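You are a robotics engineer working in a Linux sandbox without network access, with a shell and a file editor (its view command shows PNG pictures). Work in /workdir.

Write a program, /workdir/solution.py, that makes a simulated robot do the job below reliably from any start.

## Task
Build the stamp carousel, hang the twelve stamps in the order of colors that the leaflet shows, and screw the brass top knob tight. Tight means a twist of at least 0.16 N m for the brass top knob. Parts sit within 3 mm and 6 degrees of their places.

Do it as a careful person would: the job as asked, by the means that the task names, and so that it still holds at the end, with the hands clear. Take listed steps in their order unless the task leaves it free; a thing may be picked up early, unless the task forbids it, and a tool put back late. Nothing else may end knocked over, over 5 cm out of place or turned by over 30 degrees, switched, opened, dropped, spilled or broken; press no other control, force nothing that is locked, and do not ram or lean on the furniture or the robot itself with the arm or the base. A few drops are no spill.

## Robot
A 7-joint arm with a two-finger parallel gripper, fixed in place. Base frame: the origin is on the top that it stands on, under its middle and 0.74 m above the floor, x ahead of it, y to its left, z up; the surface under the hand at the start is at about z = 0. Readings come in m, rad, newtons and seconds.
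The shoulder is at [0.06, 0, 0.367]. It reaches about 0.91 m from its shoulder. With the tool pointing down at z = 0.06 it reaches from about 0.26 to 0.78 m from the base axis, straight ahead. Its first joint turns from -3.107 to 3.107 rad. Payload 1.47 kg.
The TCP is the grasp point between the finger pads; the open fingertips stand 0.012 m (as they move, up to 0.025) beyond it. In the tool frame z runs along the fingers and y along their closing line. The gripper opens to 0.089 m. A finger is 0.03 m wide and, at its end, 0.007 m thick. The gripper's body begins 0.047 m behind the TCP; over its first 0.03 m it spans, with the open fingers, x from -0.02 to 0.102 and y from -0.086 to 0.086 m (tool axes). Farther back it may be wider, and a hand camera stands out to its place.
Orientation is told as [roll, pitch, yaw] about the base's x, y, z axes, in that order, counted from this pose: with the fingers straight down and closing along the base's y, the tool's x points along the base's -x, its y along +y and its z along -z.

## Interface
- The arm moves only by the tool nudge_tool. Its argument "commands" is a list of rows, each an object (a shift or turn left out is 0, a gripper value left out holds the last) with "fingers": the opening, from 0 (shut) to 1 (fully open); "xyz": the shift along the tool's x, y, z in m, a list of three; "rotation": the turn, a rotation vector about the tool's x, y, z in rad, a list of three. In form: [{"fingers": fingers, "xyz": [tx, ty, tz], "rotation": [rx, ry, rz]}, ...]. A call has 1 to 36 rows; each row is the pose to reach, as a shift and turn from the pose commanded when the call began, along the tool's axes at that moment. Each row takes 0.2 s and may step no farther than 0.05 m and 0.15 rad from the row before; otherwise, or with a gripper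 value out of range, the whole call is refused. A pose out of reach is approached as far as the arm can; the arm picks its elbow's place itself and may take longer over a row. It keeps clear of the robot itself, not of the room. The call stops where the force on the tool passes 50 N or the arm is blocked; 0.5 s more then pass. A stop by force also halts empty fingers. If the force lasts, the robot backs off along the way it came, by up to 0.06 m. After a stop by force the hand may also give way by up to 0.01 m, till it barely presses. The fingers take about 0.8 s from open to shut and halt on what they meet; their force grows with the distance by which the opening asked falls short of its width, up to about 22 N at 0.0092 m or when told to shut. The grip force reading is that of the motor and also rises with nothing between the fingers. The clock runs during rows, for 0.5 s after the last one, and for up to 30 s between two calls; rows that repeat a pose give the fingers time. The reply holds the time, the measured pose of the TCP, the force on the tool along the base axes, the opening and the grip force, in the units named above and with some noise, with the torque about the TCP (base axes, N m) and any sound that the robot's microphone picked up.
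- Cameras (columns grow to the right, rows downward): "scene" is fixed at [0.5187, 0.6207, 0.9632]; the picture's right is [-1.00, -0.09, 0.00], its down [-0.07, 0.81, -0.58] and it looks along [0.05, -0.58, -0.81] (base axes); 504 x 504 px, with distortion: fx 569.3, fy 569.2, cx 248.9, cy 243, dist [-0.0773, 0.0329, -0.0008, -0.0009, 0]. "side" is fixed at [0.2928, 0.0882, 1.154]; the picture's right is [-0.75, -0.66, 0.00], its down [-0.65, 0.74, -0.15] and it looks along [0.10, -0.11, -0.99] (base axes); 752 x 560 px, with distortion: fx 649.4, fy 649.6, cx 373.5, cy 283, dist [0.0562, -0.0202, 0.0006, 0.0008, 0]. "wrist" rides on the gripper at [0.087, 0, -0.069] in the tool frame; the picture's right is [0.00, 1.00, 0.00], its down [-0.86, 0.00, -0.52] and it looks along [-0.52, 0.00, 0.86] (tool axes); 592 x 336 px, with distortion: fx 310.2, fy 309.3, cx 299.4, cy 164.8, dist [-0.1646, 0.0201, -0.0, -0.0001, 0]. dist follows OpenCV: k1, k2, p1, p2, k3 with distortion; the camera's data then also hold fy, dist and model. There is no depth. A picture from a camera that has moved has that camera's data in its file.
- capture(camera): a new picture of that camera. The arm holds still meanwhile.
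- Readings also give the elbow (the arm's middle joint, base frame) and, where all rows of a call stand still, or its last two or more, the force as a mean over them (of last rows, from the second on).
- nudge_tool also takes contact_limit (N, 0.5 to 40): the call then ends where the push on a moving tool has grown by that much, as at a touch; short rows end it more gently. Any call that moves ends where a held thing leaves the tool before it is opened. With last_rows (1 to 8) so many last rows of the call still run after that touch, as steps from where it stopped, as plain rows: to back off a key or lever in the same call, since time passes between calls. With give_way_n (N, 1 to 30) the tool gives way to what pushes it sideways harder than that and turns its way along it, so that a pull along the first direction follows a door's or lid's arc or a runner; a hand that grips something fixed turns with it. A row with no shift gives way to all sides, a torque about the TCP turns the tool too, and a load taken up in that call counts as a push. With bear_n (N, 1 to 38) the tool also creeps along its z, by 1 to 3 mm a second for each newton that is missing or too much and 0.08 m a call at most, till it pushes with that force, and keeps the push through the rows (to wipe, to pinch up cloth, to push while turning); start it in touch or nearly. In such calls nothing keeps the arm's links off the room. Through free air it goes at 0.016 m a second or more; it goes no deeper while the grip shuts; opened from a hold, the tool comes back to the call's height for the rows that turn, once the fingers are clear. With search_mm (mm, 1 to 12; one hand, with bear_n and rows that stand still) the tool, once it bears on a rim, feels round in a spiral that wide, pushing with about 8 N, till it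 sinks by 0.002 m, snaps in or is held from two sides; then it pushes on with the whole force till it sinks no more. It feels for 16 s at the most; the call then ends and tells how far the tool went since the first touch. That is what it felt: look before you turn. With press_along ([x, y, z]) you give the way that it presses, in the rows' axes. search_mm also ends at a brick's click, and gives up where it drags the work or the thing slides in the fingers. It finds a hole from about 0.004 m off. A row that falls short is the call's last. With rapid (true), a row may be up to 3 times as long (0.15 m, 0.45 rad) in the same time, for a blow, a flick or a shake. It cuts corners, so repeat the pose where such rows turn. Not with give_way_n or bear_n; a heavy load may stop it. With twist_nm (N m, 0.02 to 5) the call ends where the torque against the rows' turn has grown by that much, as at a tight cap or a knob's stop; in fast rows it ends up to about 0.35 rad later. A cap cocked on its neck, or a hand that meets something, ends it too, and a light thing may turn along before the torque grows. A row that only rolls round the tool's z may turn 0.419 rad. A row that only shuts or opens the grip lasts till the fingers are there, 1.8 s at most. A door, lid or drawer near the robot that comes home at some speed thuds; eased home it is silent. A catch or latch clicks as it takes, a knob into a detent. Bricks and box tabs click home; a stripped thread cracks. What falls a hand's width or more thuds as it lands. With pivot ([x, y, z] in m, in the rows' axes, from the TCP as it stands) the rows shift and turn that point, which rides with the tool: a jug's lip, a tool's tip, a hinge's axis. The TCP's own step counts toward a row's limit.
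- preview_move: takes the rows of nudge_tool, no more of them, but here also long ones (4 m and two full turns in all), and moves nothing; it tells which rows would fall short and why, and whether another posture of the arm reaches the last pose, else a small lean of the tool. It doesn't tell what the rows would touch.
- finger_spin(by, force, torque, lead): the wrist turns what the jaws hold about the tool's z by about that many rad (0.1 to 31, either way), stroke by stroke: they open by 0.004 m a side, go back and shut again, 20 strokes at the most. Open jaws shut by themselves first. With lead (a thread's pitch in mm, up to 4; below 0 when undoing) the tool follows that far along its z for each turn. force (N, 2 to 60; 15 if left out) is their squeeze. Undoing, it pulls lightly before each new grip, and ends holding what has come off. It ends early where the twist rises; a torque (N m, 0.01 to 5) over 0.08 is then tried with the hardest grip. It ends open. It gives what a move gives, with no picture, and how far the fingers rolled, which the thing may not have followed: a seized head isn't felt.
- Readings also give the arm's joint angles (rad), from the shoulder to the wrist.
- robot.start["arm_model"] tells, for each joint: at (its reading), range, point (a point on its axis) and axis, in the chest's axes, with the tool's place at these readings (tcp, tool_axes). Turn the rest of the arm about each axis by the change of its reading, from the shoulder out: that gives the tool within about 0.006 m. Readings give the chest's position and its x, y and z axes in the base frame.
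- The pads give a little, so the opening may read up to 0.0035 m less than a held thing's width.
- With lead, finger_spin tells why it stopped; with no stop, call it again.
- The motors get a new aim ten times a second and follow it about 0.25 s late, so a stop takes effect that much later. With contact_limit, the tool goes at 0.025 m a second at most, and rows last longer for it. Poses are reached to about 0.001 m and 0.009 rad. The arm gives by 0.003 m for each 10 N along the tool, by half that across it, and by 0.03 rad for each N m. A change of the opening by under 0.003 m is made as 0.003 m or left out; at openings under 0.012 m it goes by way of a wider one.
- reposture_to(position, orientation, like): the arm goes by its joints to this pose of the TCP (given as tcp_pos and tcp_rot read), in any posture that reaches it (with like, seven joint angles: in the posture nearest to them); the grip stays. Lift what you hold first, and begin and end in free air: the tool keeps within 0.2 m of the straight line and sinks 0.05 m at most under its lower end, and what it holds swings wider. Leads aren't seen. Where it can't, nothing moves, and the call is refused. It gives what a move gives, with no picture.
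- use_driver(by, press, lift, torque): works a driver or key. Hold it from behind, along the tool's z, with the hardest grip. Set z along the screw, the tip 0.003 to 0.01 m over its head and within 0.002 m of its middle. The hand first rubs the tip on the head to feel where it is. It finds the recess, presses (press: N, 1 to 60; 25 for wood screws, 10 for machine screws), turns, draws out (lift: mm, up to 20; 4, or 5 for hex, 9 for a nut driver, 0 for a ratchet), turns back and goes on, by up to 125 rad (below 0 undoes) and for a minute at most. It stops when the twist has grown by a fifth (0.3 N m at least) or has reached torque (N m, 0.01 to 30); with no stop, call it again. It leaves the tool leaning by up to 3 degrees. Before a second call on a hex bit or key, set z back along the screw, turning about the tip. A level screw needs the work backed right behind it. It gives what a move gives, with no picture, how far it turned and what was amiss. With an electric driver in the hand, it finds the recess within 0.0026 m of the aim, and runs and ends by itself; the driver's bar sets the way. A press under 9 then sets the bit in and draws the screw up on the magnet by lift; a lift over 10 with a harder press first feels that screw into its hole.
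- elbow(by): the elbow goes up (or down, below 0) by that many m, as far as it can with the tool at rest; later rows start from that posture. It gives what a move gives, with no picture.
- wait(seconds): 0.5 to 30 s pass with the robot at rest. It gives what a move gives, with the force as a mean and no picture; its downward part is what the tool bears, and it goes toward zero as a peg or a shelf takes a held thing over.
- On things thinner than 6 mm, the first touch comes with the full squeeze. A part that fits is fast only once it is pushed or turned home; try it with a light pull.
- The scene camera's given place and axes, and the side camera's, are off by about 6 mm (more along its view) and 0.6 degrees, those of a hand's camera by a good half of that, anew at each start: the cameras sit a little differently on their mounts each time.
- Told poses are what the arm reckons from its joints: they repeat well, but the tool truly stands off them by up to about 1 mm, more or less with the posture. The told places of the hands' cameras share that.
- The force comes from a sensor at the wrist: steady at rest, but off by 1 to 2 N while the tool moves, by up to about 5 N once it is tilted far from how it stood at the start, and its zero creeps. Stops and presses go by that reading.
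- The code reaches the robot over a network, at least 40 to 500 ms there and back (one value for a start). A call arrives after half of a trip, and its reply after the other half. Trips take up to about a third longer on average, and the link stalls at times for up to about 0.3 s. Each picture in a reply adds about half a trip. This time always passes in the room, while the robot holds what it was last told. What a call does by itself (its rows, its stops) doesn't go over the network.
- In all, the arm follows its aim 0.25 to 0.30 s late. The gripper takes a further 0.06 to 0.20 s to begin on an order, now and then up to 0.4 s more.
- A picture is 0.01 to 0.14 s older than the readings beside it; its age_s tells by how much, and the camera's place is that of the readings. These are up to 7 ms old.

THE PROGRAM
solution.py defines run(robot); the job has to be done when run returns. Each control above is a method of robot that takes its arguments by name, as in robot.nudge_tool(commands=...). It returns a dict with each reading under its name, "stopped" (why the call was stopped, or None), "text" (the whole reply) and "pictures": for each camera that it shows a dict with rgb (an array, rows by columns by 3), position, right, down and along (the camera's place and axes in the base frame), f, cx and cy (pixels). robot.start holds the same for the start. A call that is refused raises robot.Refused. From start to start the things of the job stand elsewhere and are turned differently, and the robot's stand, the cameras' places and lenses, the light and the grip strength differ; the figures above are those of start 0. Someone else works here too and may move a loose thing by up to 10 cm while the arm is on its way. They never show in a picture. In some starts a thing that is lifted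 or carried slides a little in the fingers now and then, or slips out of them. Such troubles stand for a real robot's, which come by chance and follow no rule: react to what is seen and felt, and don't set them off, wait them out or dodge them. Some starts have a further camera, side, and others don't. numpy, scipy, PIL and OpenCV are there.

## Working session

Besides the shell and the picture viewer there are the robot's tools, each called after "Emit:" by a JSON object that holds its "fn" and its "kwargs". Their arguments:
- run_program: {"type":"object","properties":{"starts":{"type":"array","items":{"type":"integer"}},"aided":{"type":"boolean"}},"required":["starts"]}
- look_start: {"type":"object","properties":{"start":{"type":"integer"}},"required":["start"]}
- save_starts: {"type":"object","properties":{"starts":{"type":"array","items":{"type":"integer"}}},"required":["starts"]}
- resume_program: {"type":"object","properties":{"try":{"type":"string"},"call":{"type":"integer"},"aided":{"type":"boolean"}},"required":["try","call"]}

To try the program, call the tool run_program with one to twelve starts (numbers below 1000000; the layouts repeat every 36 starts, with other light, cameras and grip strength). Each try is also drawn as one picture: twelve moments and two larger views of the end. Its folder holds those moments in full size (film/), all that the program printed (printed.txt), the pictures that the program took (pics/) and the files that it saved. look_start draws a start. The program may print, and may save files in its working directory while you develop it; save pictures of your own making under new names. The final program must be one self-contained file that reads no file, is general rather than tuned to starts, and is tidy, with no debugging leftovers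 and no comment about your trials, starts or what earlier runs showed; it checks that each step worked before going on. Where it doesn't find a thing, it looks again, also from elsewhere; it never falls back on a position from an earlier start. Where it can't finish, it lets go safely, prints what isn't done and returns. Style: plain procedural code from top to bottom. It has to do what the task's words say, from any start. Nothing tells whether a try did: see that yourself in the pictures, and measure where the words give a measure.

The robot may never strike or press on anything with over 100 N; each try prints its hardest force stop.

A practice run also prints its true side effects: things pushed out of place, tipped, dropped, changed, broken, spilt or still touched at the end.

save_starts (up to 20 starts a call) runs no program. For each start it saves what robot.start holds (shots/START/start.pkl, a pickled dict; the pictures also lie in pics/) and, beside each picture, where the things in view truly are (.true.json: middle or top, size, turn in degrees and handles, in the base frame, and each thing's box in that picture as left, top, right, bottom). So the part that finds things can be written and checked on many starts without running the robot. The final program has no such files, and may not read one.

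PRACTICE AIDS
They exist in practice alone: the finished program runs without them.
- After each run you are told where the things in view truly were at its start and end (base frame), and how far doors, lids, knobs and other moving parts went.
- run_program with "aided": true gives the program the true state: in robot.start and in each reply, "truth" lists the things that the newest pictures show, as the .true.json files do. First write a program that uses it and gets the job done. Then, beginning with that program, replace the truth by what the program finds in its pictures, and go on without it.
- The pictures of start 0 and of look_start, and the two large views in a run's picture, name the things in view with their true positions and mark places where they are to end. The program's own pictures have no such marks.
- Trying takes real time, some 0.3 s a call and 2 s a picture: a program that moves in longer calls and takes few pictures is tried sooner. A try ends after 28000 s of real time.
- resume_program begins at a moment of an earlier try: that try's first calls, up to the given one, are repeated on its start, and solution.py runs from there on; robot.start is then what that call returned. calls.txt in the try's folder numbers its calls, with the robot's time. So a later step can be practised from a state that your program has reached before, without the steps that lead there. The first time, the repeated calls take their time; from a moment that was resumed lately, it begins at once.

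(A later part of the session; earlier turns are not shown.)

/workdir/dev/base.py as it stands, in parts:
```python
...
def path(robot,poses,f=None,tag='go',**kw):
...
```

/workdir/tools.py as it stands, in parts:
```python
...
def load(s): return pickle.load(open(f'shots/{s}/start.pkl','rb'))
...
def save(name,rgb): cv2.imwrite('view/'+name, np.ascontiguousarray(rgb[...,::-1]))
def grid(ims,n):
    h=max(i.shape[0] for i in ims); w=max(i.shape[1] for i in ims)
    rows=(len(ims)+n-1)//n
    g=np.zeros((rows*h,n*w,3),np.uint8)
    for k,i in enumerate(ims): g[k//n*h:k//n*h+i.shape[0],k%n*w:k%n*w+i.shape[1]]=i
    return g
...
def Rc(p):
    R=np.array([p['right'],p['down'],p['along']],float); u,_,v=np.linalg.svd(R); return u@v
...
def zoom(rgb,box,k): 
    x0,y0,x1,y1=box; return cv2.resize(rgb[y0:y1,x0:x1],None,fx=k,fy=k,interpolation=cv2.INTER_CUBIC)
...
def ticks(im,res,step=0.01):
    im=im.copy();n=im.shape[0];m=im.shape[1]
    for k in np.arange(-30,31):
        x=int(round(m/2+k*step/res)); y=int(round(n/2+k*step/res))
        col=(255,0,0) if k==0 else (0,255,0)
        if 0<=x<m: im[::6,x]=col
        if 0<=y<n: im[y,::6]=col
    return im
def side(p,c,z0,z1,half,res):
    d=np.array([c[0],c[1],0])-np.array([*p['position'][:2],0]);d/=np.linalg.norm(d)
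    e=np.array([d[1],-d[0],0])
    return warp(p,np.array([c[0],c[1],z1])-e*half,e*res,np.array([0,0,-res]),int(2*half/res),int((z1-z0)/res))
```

```bash
cd /workdir; cat runs/006_start0/printed.txt | cut -c1-520 | head -42
```

```text
go P [0.3266 0.212  0.3291] e [ 0.3 -0.2  0.3] [ 0.002 -0.002  0.   ] F [-0.2, 0.0, -0.1] M [-0.01, -0.03, 0.01] w 0.0888 0.0 t 1.2 q [0.843, -0.449, -0.152, 2.461, -0.073, 1.124, -2.405] []
go P [0.3001 0.0498 0.3303] e [ 0.1 -0.2  0.3] [ 0.0032  0.0001 -0.0051] F [-0.1, -0.2, -0.1] M [0.03, -0.02, 0.02] w 0.0888 0.0 t 4.1 q [0.393, -0.84, -0.007, 2.712, -0.211, 1.281, -1.466] []
go P [0.3003 0.0497 0.3297] e [ 0.3 -0.3 -0.3] [ 0.0028  0.001  -0.0013] F [-0.3, 0.2, 0.1] M [-0.03, -0.04, 0.03] w 0.0888 0.0 t 4.9 q [0.393, -0.838, -0.007, 2.714, -0.211, 1.281, -1.466] ['mean force: [-0.12, 0.04, -0.04]']
dict_keys(['stopped', 'text', 'taken', 'truth', 'pictures']) {'position': array([0.266 , 0.1418, 0.3806]), 'right': array([ 0.94  ,  0.3413, -0.0003]), 'down': array([ 0.2519, -0.693 ,  0.6755]), 'along': array([ 0.2303, -0.635 , -0.7374]), 'f': 310.2, 'cx': 299.4, 'cy': 164.8, 'fy': 309.3, 'dist': array([-0.1646,  0.0201, -0.    , -0.0001,  0.    ]), 'model': 'radial', 'age_s': 0.041}
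go P [0.3003 0.0497 0.3297] e [ 0.3 -0.3 -0.3] [ 0.0028  0.001  -0.0013] F [0.1, 0.2, -0.1] M [-0.02, 0.0, 0.02] w 0.0888 0.0 t 5.9 q [0.393, -0.838, -0.007, 2.714, -0.211, 1.281, -1.468] ['mean force: [-0.11, 0.07, -0.05]']
dict_keys(['stopped', 'text', 'taken', 'truth', 'pictures']) {'position': array([0.266 , 0.1418, 0.3806]), 'right': array([ 0.94  ,  0.3413, -0.0002]), 'down': array([ 0.2518, -0.6931,  0.6754]), 'along': array([ 0.2304, -0.6349, -0.7375]), 'f': 310.2, 'cx': 299.4, 'cy': 164.8, 'fy': 309.3, 'dist': array([-0.1646,  0.0201, -0.    , -0.0001,  0.    ]), 'model': 'radial', 'age_s': 0.045}
go P [0.3003 0.0497 0.3297] e [ 0.3 -0.3 -0.3] [ 0.0028  0.001  -0.0013] F [-0.2, 0.0, 0.0] M [0.0, -0.02, 0.02] w 0.0888 0.2 t 6.8 q [0.393, -0.838, -0.007, 2.714, -0.211, 1.281, -1.468] ['mean force: [-0.12, 0.07, -0.03]']
dict_keys(['stopped', 'text', 'taken', 'truth', 'pictures']) {'position': array([0.266 , 0.1417, 0.3806]), 'right': array([ 0.94  ,  0.3413, -0.0002]), 'down': array([ 0.2518, -0.6931,  0.6754]), 'along': array([ 0.2304, -0.6349, -0.7375]), 'f': 310.2, 'cx': 299.4, 'cy': 164.8, 'fy': 309.3, 'dist': array([-0.1646,  0.0201, -0.    , -0.0001,  0.    ]), 'model': 'radial', 'age_s': 0.038}
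go P [0.3012 0.0497 0.3296] e [ 0.2 -0.3 -0.4] [ 0.0028  0.001  -0.0013] F [-0.2, -0.1, -0.2] M [0.01, -0.03, 0.02] w 0.0888 0.1 t 7.8 q [0.393, -0.833, -0.009, 2.71, -0.213, 1.278, -1.468] []
go P [0.3024 0.05   0.3297] e [ 0.4  0.  -0.3] [ 0.0028  0.001  -0.0013] F [0.0, 0.1, -0.1] M [-0.03, 0.0, 0.01] w 0.0888 0.1 t 8.6 q [0.393, -0.829, -0.009, 2.709, -0.213, 1.276, -1.468] []
go P [0.3013 0.0498 0.3296] e [ 0.3 -0.2 -0.4] [ 0.0028  0.001  -0.0013] F [0.0, 0.1, -0.1] M [-0.03, 0.0, 0.01] w 0.0888 0.1 t 9.4 q [0.393, -0.833, -0.009, 2.71, -0.213, 1.278, -1.468] []
go P [0.3014 0.0498 0.3296] e [ 0.9 -0.2 -0.4] [ 0.0028  0.001  -0.0013] F [0.1, 0.1, 0.0] M [-0.02, 0.01, 0.01] w 0.0888 0.1 t 10.3 q [0.393, -0.833, -0.009, 2.71, -0.213, 1.278, -1.468] []
go P [0.3004 0.0498 0.3295] e [-0.1 -0.7 -0.5] [ 0.0028  0.001  -0.0013] F [-0.1, 0.1, 0.2] M [-0.02, -0.01, 0.02] w 0.0888 0.0 t 11.2 q [0.393, -0.838, -0.007, 2.714, -0.211, 1.279, -1.468] []
go P [0.3003 0.0507 0.3296] e [-0.2 -0.3 -0.4] [ 0.0028  0.001  -0.0013] F [0.0, 0.1, 0.0] M [-0.02, 0.01, 0.01] w 0.0888 0.1 t 12.0 q [0.394, -0.836, -0.005, 2.712, -0.211, 1.279, -1.464] []
go P [0.3004 0.0495 0.3295] e [-0.1 -0.5 -0.5] [ 0.0028  0.001  -0.0013] F [0.1, 0.1, 0.2] M [-0.01, 0.01, 0.01] w 0.0888 0.0 t 12.8 q [0.393, -0.838, -0.009, 2.714, -0.213, 1.279, -1.466] []
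go P [ 0.2346 -0.0813  0.2948] e [ 0.5486 -0.2123 -0.0325] [ 0.0013 -0.0013 -0.0018] F [0.1, 0.1, 0.1] M [0.0, 0.0, 0.0] w 0.04 0.0 t 15.6 q [-0.065, -0.62, 0.112, 2.712, -0.34, 1.513, -0.656] []
go P [ 0.2342 -0.0813  0.0943] e [ 0.1486 -0.2123 -0.5325] [-0.0001  0.0001  0.0022] F [-0.1, 0.2, 0.0] M [-0.01, -0.02, 0.03] w 0.04 0.0 t 17.8 q [-0.157, 0.061, 0.098, 2.861, -0.658, 0.777, -0.225] []
go P [ 0.2346 -0.0816  0.044 ] e [ 0.5486 -0.5123 -0.8325] [-0.0008  0.0008  0.0022] F [0.3, 0.1, -0.2] M [-0.03, 0.04, 0.0] w 0.04 0.1 t 19.4 q [-0.147, 0.316, 0.038, 2.789, -0.855, 0.644, -0.033] []
grip P [ 0.2348 -0.0815  0.0442] e [ 0.7486 -0.4123 -0.6325] [-0.0001  0.0001  0.0022] F [0.0, 0.1, 0.2] M [0.0, -0.02, 0.02] w 0.02 21.7 t 20.7 q [-0.147, 0.316, 0.038, 2.789, -0.855, 0.644, -0.035] ['mean force: [0.12, 0.0, 0.08]']
go P [ 0.2336 -0.0806  0.2948] e [-0.4514  0.4877 -0.0325] [ 0.0025 -0.0002  0.002 ] F [0.1, 0.2, -0.4] M [-0.04, 0.02, 0.01] w 0.02 21.5 t 23.3 q [-0.089, -0.627, 0.136, 2.716, -0.33, 1.51, -0.672] []
go P [0.4411 0.0055 0.2896] e [ 0.1     0.4539 -0.2325] [-0.0021  0.     -0.0002] F [0.0, 0.0, -0.4] M [-0.03, -0.02, 0.01] w 0.02 21.9 t 25.8 q [0.056, -0.117, 0.267, 2.339, -0.592, 1.199, -0.951] []
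go P [0.4415 0.0058 0.274 ] e [0.5    0.7539 0.1675] [-0.0021  0.     -0.0012] F [0.1, -0.1, -0.2] M [0.0, 0.0, 0.0] w 0.02 22.2 t 26.8 q [0.054, -0.089, 0.267, 2.354, -0.609, 1.164, -0.92] []
go P [0.4418 0.0046 0.2403] e [ 0.8    -0.4461  0.4675] [-0.0021 -0.0033 -0.0009] F [2.5, -0.8, 0.1] M [-0.01, -0.05, 0.01] w 0.02 21.2 t 29.5 q [0.049, -0.024, 0.264, 2.389, -0.658, 1.089, -0.848] []
go P [0.4418 0.0046 0.1401] e [ 0.8    -0.4461  0.1793] [-0.0031  0.     -0.0012] F [1.3, -1.8, -0.4] M [-0.03, -0.04, 0.01] w 0.02 21.8 t 34.2 q [0.054, 0.237, 0.229, 2.405, -0.853, 0.913, -0.607] []
go P [0.4418 0.0049 0.0623] e [0. 0. 0.] [0. 0. 0.] F [0.4, -0.3, 1.0] M [-0.03, -0.02, 0.02] w 0.02 22.0 t 38.4 q [0.089, 0.478, 0.168, 2.346, -1.028, 0.812, -0.414] ["stopped in row 18: the force on the tool changed by as much as was asked; the commanded pose now lies on the row's line, as far along as the tool got"]
grip P [0.4418 0.0049 0.0622] e [ 0.   0.  -0.1] [ 0.002 -0.     0.   ] F [0.0, 0.2, 0.2] M [-0.01, -0.01, 0.01] w 0.04 0.0 t 39.9 q [0.089, 0.478, 0.168, 2.346, -1.028, 0.81, -0.414] ['mean force: [0.05, -0.03, 0.15]']
go P [0.4411 0.0541 0.0822] e [-0.7 -0.8 -0.1] [ 0.002 -0.     0.   ] F [0.0, 0.1, -0.2] M [-0.03, -0.01, 0.03] w 0.04 0.2 t 41.7 q [0.148, 0.452, 0.243, 2.302, -0.908, 0.906, -0.428] []
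go P [0.4412 0.0545 0.3021] e [-0.6 -0.4 -0.2] [ 0.002 -0.     0.   ] F [-0.2, 0.1, -0.1] M [-0.02, -0.03, 0.02] w 0.04 0.0 t 44.7 q [0.122, -0.07, 0.321, 2.243, -0.546, 1.299, -0.888] []
go P [0.667  0.2227 0.3182] e [-1.2268  0.2508  0.6326] [ 0.0057 -0.0005  0.0037] F [-0.2, 0.0, -0.2] M [0.0, -0.03, 0.03] w 0.0492 0.1 t 47.9 q [0.038, 0.319, 0.38, 1.887, -0.78, 0.506, -2.112] []
go P [0.7479 0.1735 0.0878] e [-0.3268  1.0508  0.2326] [ 0.0056 -0.0025  0.0027] F [-0.1, -0.2, 0.1] M [0.02, -0.01, 0.04] w 0.0492 0.0 t 50.5 q [0.157, 0.93, 0.056, 1.539, -1.196, 0.187, -1.772] []
go P [0.7482 0.174  0.0354] e [0. 0. 0.] [0. 0. 0.] F [0.1, -0.2, 0.6] M [0.0, 0.02, 0.04] w 0.0492 0.4 t 54.4 q [0.213, 1.065, -0.028, 1.442, -1.264, 0.127, -1.653] ["stopped in row 14: the force on the tool changed by as much as was asked; the commanded pose now lies on the row's line, as far along as the tool got"]
go P [0.7482 0.1728 0.0379] e [ 0.  -1.2  0.5] [-0.0001 -0.001  -0.    ] F [0.0, -0.2, -0.3] M [0.02, -0.01, 0.05] w 0.0492 0.2 t 55.2 q [0.211, 1.058, -0.028, 1.447, -1.264, 0.126, -1.656] []
grip P [0.7479 0.1731 0.0375] e [-0.3 -0.9  0.1] [0. 0. 0.] F [-0.2, -0.5, -0.1] M [0.13, -0.04, 0.06] w 0.028 22.1 t 56.6 q [0.211, 1.059, -0.026, 1.447, -1.264, 0.127, -1.656] ['mean force: [-0.06, -0.17, -0.11]']
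go P [0.7476 0.1735 0.087 ] e [-0.6 -0.5 -0.4] [0.0018 0.0019 0.0011] F [0.1, -0.4, -2.8] M [0.04, 0.01, 0.05] w 0.028 21.8 t 58.1 q [0.157, 0.932, 0.056, 1.539, -1.196, 0.185, -1.772] []
w P [0.7478 0.1735 0.0875] e [-0.4 -0.5  0.1] [0. 0. 0.] F [0.0, -0.4, -2.7] M [0.04, 0.0, 0.04] w 0.028 21.8 t 59.9 q [0.159, 0.93, 0.056, 1.539, -1.194, 0.187, -1.772] ['mean force: [-0.09, -0.25, -2.71]']
go P [0.6687 0.222  0.2975] e [ 0.4732 -0.4492 -0.0674] [ 0.0002  0.0039 -0.0033] F [0.3, -0.3, -2.5] M [0.03, 0.03, 0.03] w 0.028 21.9 t 62.2 q [0.061, 0.354, 0.351, 1.887, -0.834, 0.487, -2.056] []
go P [0.4402 0.0053 0.2937] e [-0.8    -0.4862  1.1326] [-0.0001 -0.0025  0.0035] F [0.2, 0.3, -2.5] M [-0.02, 0.01, -0.01] w 0.028 22.5 t 65.4 q [0.098, -0.129, 0.227, 2.339, -0.592, 1.204, -0.958] []
go P [0.4414 0.0065 0.2681] e [0.4    0.7138 1.5326] [-0.0071  0.0016 -0.0014] F [0.0, 0.0, -2.8] M [0.01, 0.0, 0.01] w 0.028 21.5 t 66.3 q [0.096, -0.072, 0.23, 2.356, -0.621, 1.161, -0.902] []
go P [0.441  0.0059 0.261 ] e [0. 0. 0.] [0. 0. 0.] F [0.6, 0.4, -2.6] M [0.04, -0.02, 0.02] w 0.028 21.8 t 67.9 q [0.094, -0.061, 0.229, 2.367, -0.63, 1.145, -0.89] ["stopped in row 3: the force on the tool changed by as much as was asked; the commanded pose now lies on the row's line, as far along as the tool got"]
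search P [0.4418 0.0067 0.1826] e [0. 0. 0.] [0. 0. 0.] F [3.6, 0.7, -1.6] M [0.0, -0.12, 0.05] w 0.028 21.9 t 80.7 q [0.089, 0.12, 0.216, 2.409, -0.759, 0.984, -0.71] ['mean force: [3.35, 0.55, -1.59]']
go P [0.442  0.0064 0.1054] e [0. 0. 0.] [0. 0. 0.] F [1.6, 0.7, -2.5] M [0.01, -0.02, 0.01] w 0.028 22.1 t 84.8 q [0.101, 0.339, 0.171, 2.388, -0.918, 0.852, -0.531] ["stopped in row 18: the force on the tool changed by as much as was asked; the commanded pose now lies on the row's line, as far along as the tool got"]
grip P [0.4408 0.0063 0.1054] e [-1.2 -0.1  0. ] [0. 0. 0.] F [-0.1, -0.1, -0.1] M [0.0, -0.01, 0.02] w 0.0484 0.0 t 86.3 q [0.101, 0.337, 0.171, 2.391, -0.918, 0.852, -0.531] ['mean force: [0.25, 0.08, -0.63]']
```

```bash
cd /workdir; python3 -c "
from tools import *
L=lambda n: pickle.load(open(f'runs/006_start0/{n}.pkl','rb'))['rgb']
save('a.png',grid([L(n) for n in 's_above s_open s_shut s_up s_rod s_rod2 s_in s_down r_above r_open r_up r_rod r_rod2 r_down r_done'.split()],3))
"
```

```text
(no output)
```

View /workdir/view/a.png

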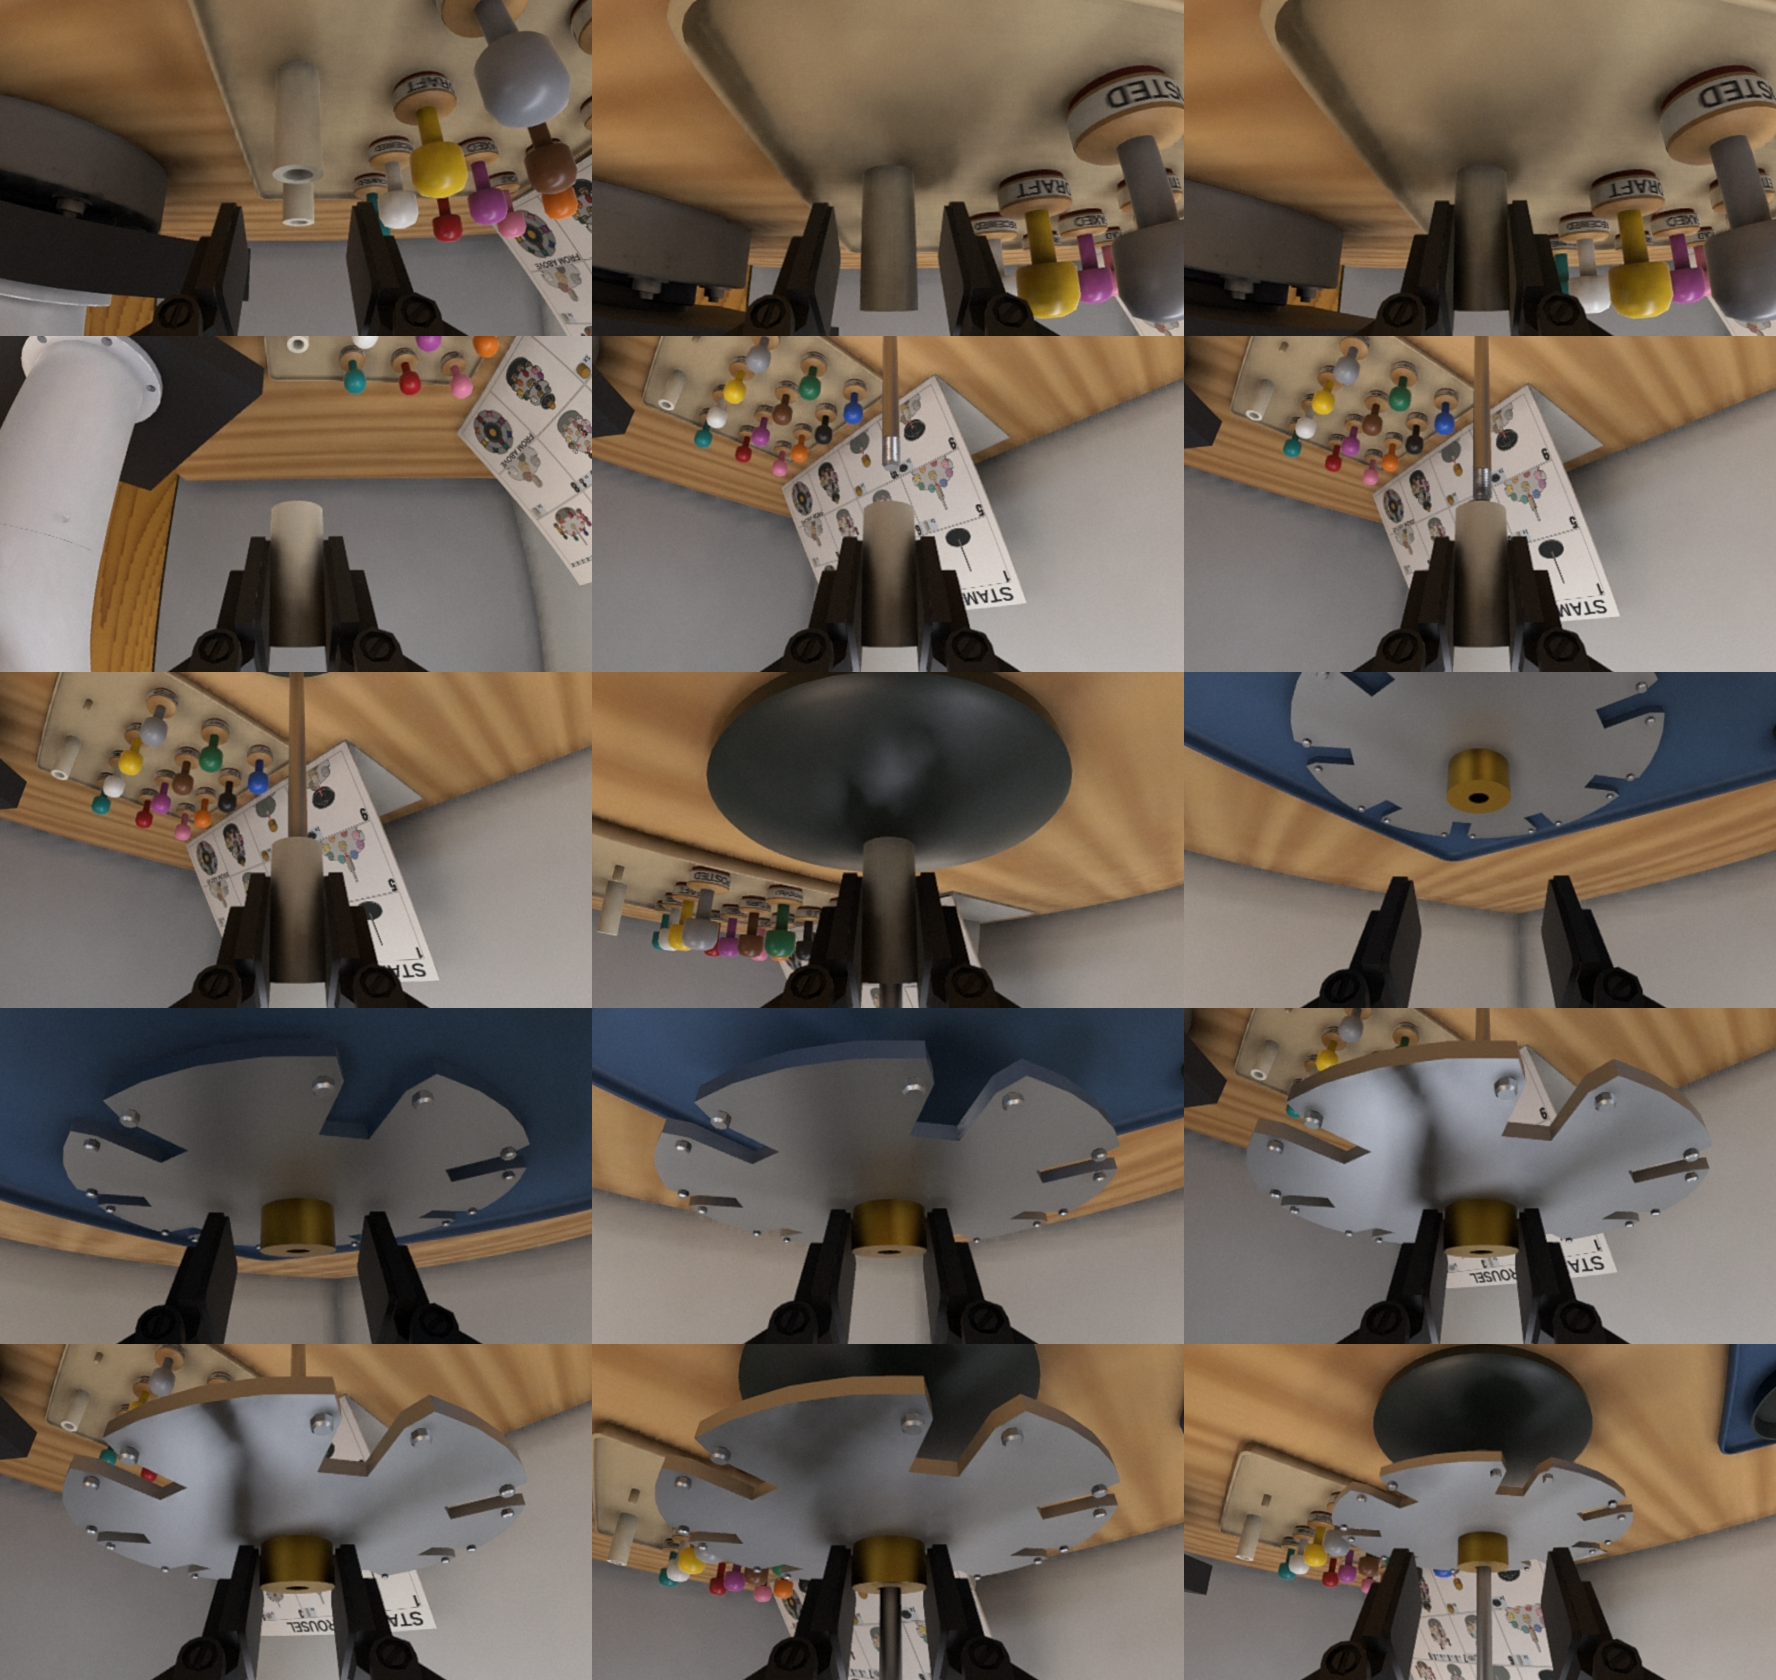

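```bash
cd /workdir; python3 -c "
from tools import *
L=lambda r,n: pickle.load(open(f'runs/{r}_start0/{n}.pkl','rb'))
g=lambda im:(255*(im/255.)**0.6).astype(np.uint8)
a=g(zoom(L('004','rodtip')['rgb'],(50,200,210,336),4))
b=g(zoom(L('005','wy1_0.25')['rgb'],(170,190,420,336),4))
c=ticks(side(L('006','s_open'),(0.266,-0.137),0,0.06,0.03,0.0001),0.0001,0.005)
d=ticks(side(L('004','grey'),(0.3095,-0.0935),0,0.06,0.03,0.0001),0.0001,0.005)
e=ticks(side(L('006','r_down'),(0.229,-0.086),0,0.06,0.03,0.0001),0.0001,0.005)
f=ticks(side(L('006','s_rod'),(0.441,-0.002),0.2,0.26,0.03,0.0001),0.0001,0.005)
h=ticks(side(L('004','knob'),(0.7253,0.3277),0,0.06,0.03,0.0001),0.0001,0.005)
i=ticks(side(L('004','knob'),(0.6645,0.2923),0,0.06,0.03,0.0001),0.0001,0.005)
save('a.png',np.vstack([cv2.resize(grid([a,b],2),(1800,526)),g(grid([c,d,e,f,h,i],3))]))
"
```

```text
(no output)
```

View /workdir/view/a.png

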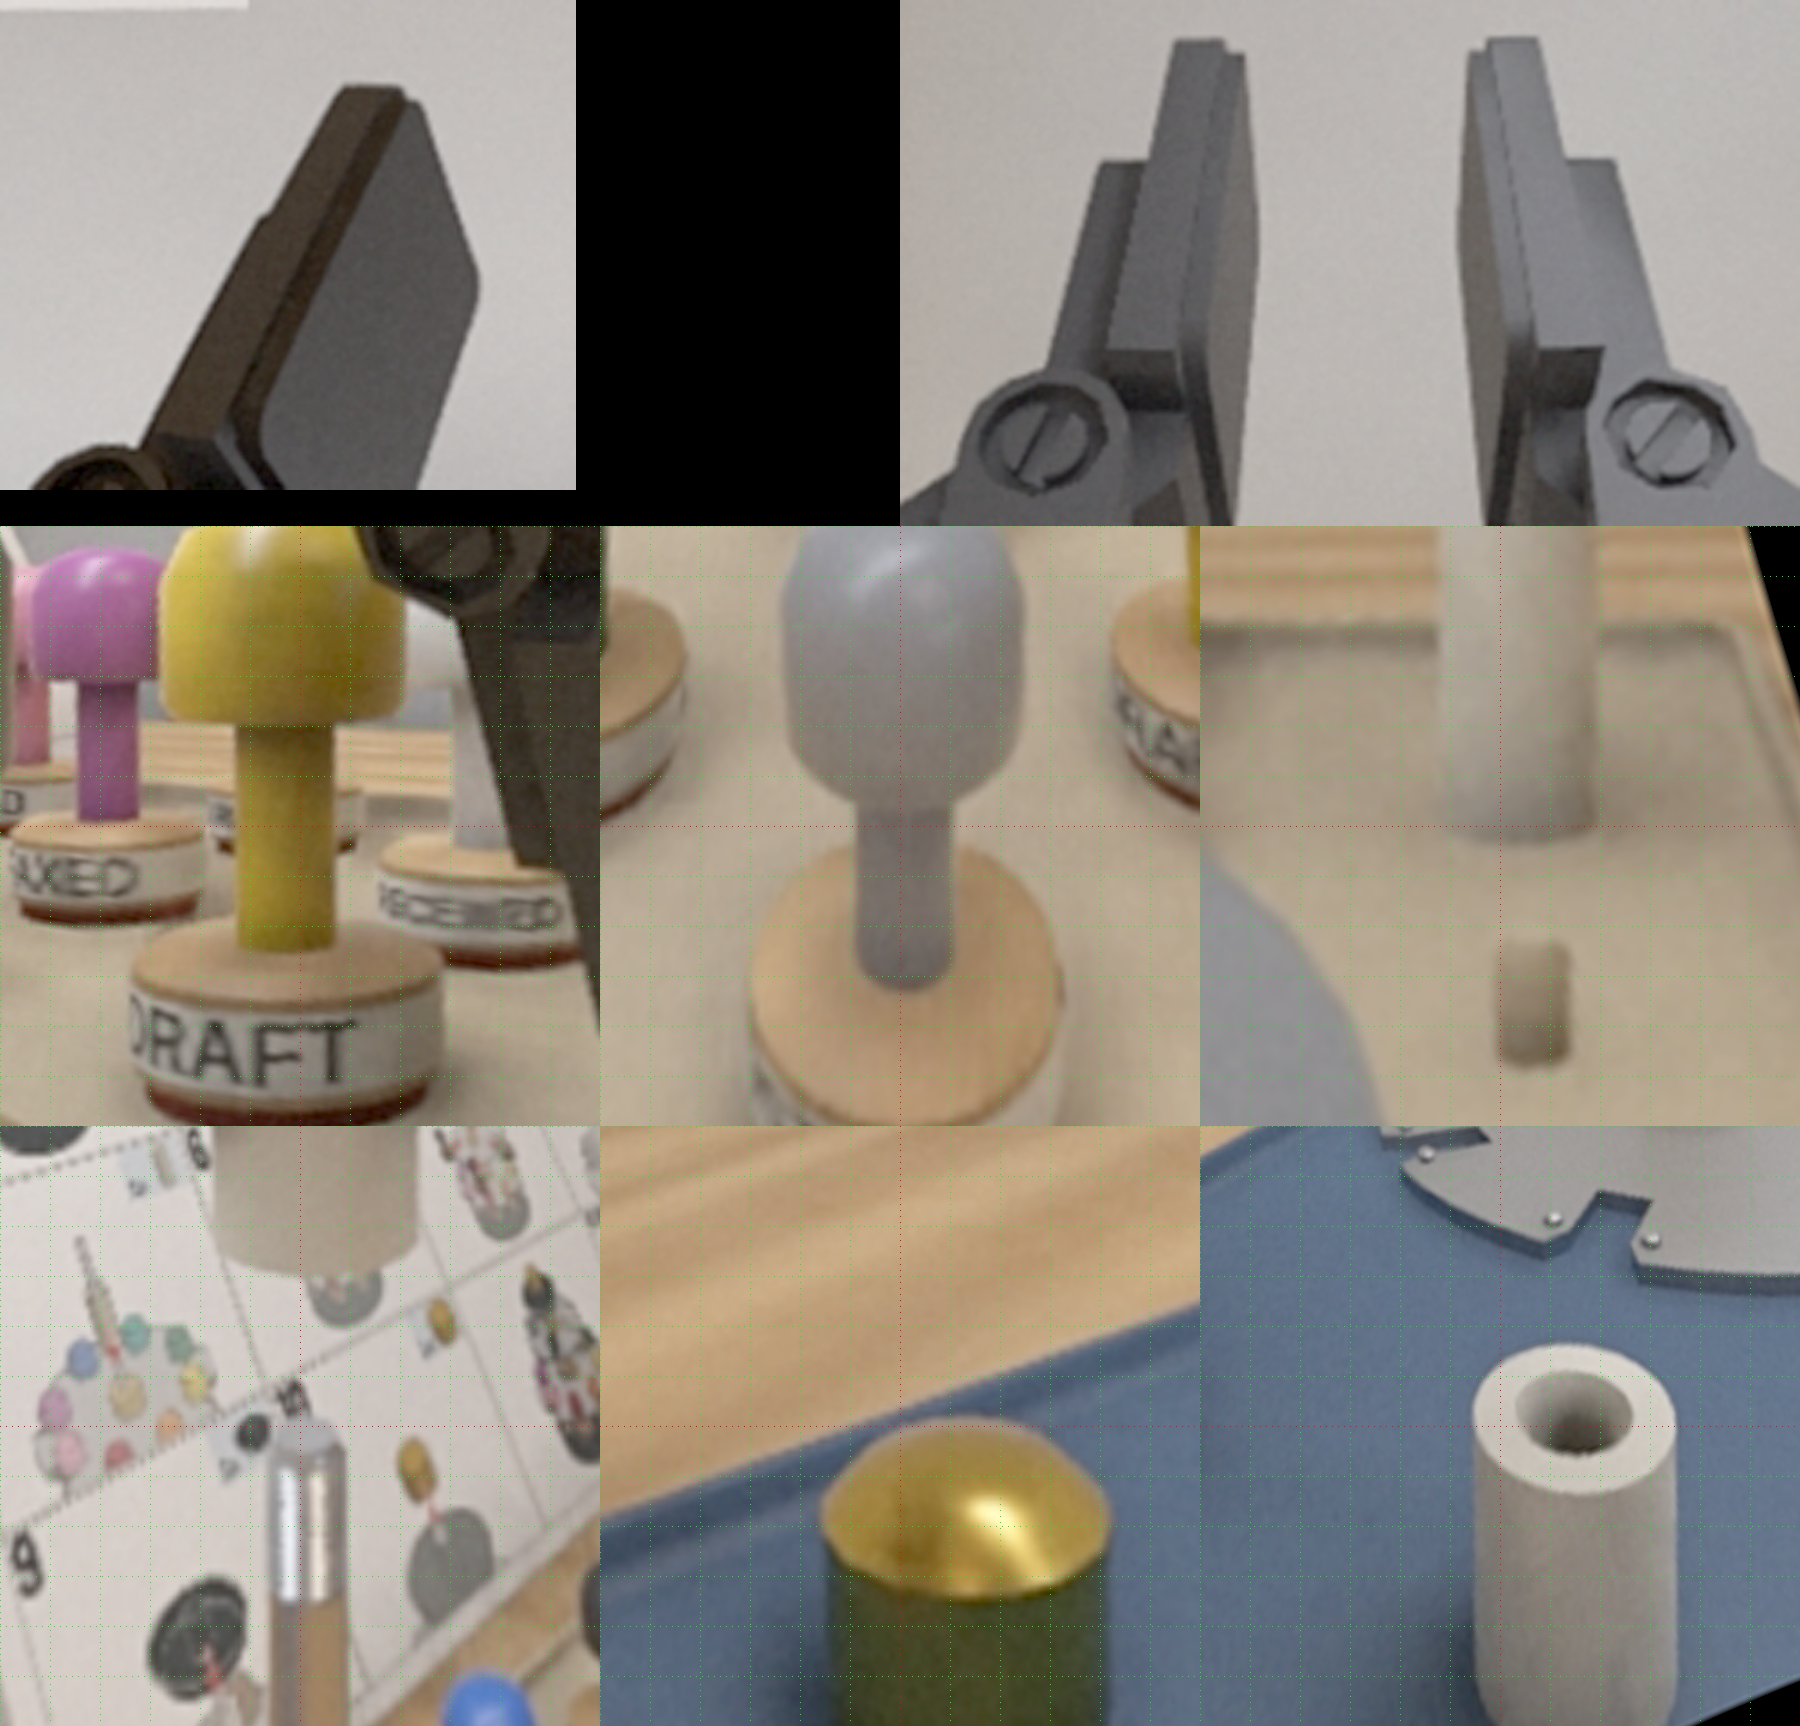

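```bash
cd /workdir; cat > dev/fing.py <<'E'
import sys; sys.path.insert(0,'.')
from tools import *
from scipy.spatial.transform import Rotation as Rot
from scipy.optimize import least_squares
np.set_printoptions(precision=4,suppress=True,linewidth=200)
R0=np.diag([-1.,1,-1])
# nominal mount
M=[];
for s in list(range(38))+[72,73]:
    d=load(s);p=d['pictures']['wrist'];am=d['arm_model']
    R=Rot.from_euler('xyz',d['tcp_rot']).as_matrix()@R0
    M.append(np.r_[R.T@(p['position']-d['tcp_pos']),(Rc(p)@R).ravel(),p['f'],p['fy'],p['cx'],p['cy'],p['dist'][:2],d['gripper_width']])
M=np.array(M);print(M.mean(0));print(M.std(0))
save('a.png',grid([cv2.resize(load(s)['pictures']['wrist']['rgb'],None,fx=.66,fy=.66,interpolation=cv2.INTER_AREA) for s in list(range(38))+[72,73]],5))
E
python3 dev/fing.py
```

```text
[  0.0865   0.0002  -0.0695   0.       1.       0.0001  -0.8559   0.0001  -0.5172  -0.5172  -0.0001   0.8559 310.2    309.3    299.4    164.8     -0.1646   0.0201   0.0888]
[0.0008 0.0009 0.0002 0.0012 0.     0.0011 0.0006 0.0011 0.001  0.001  0.0011 0.0006 0.     0.     0.     0.     0.     0.     0.0001]
```

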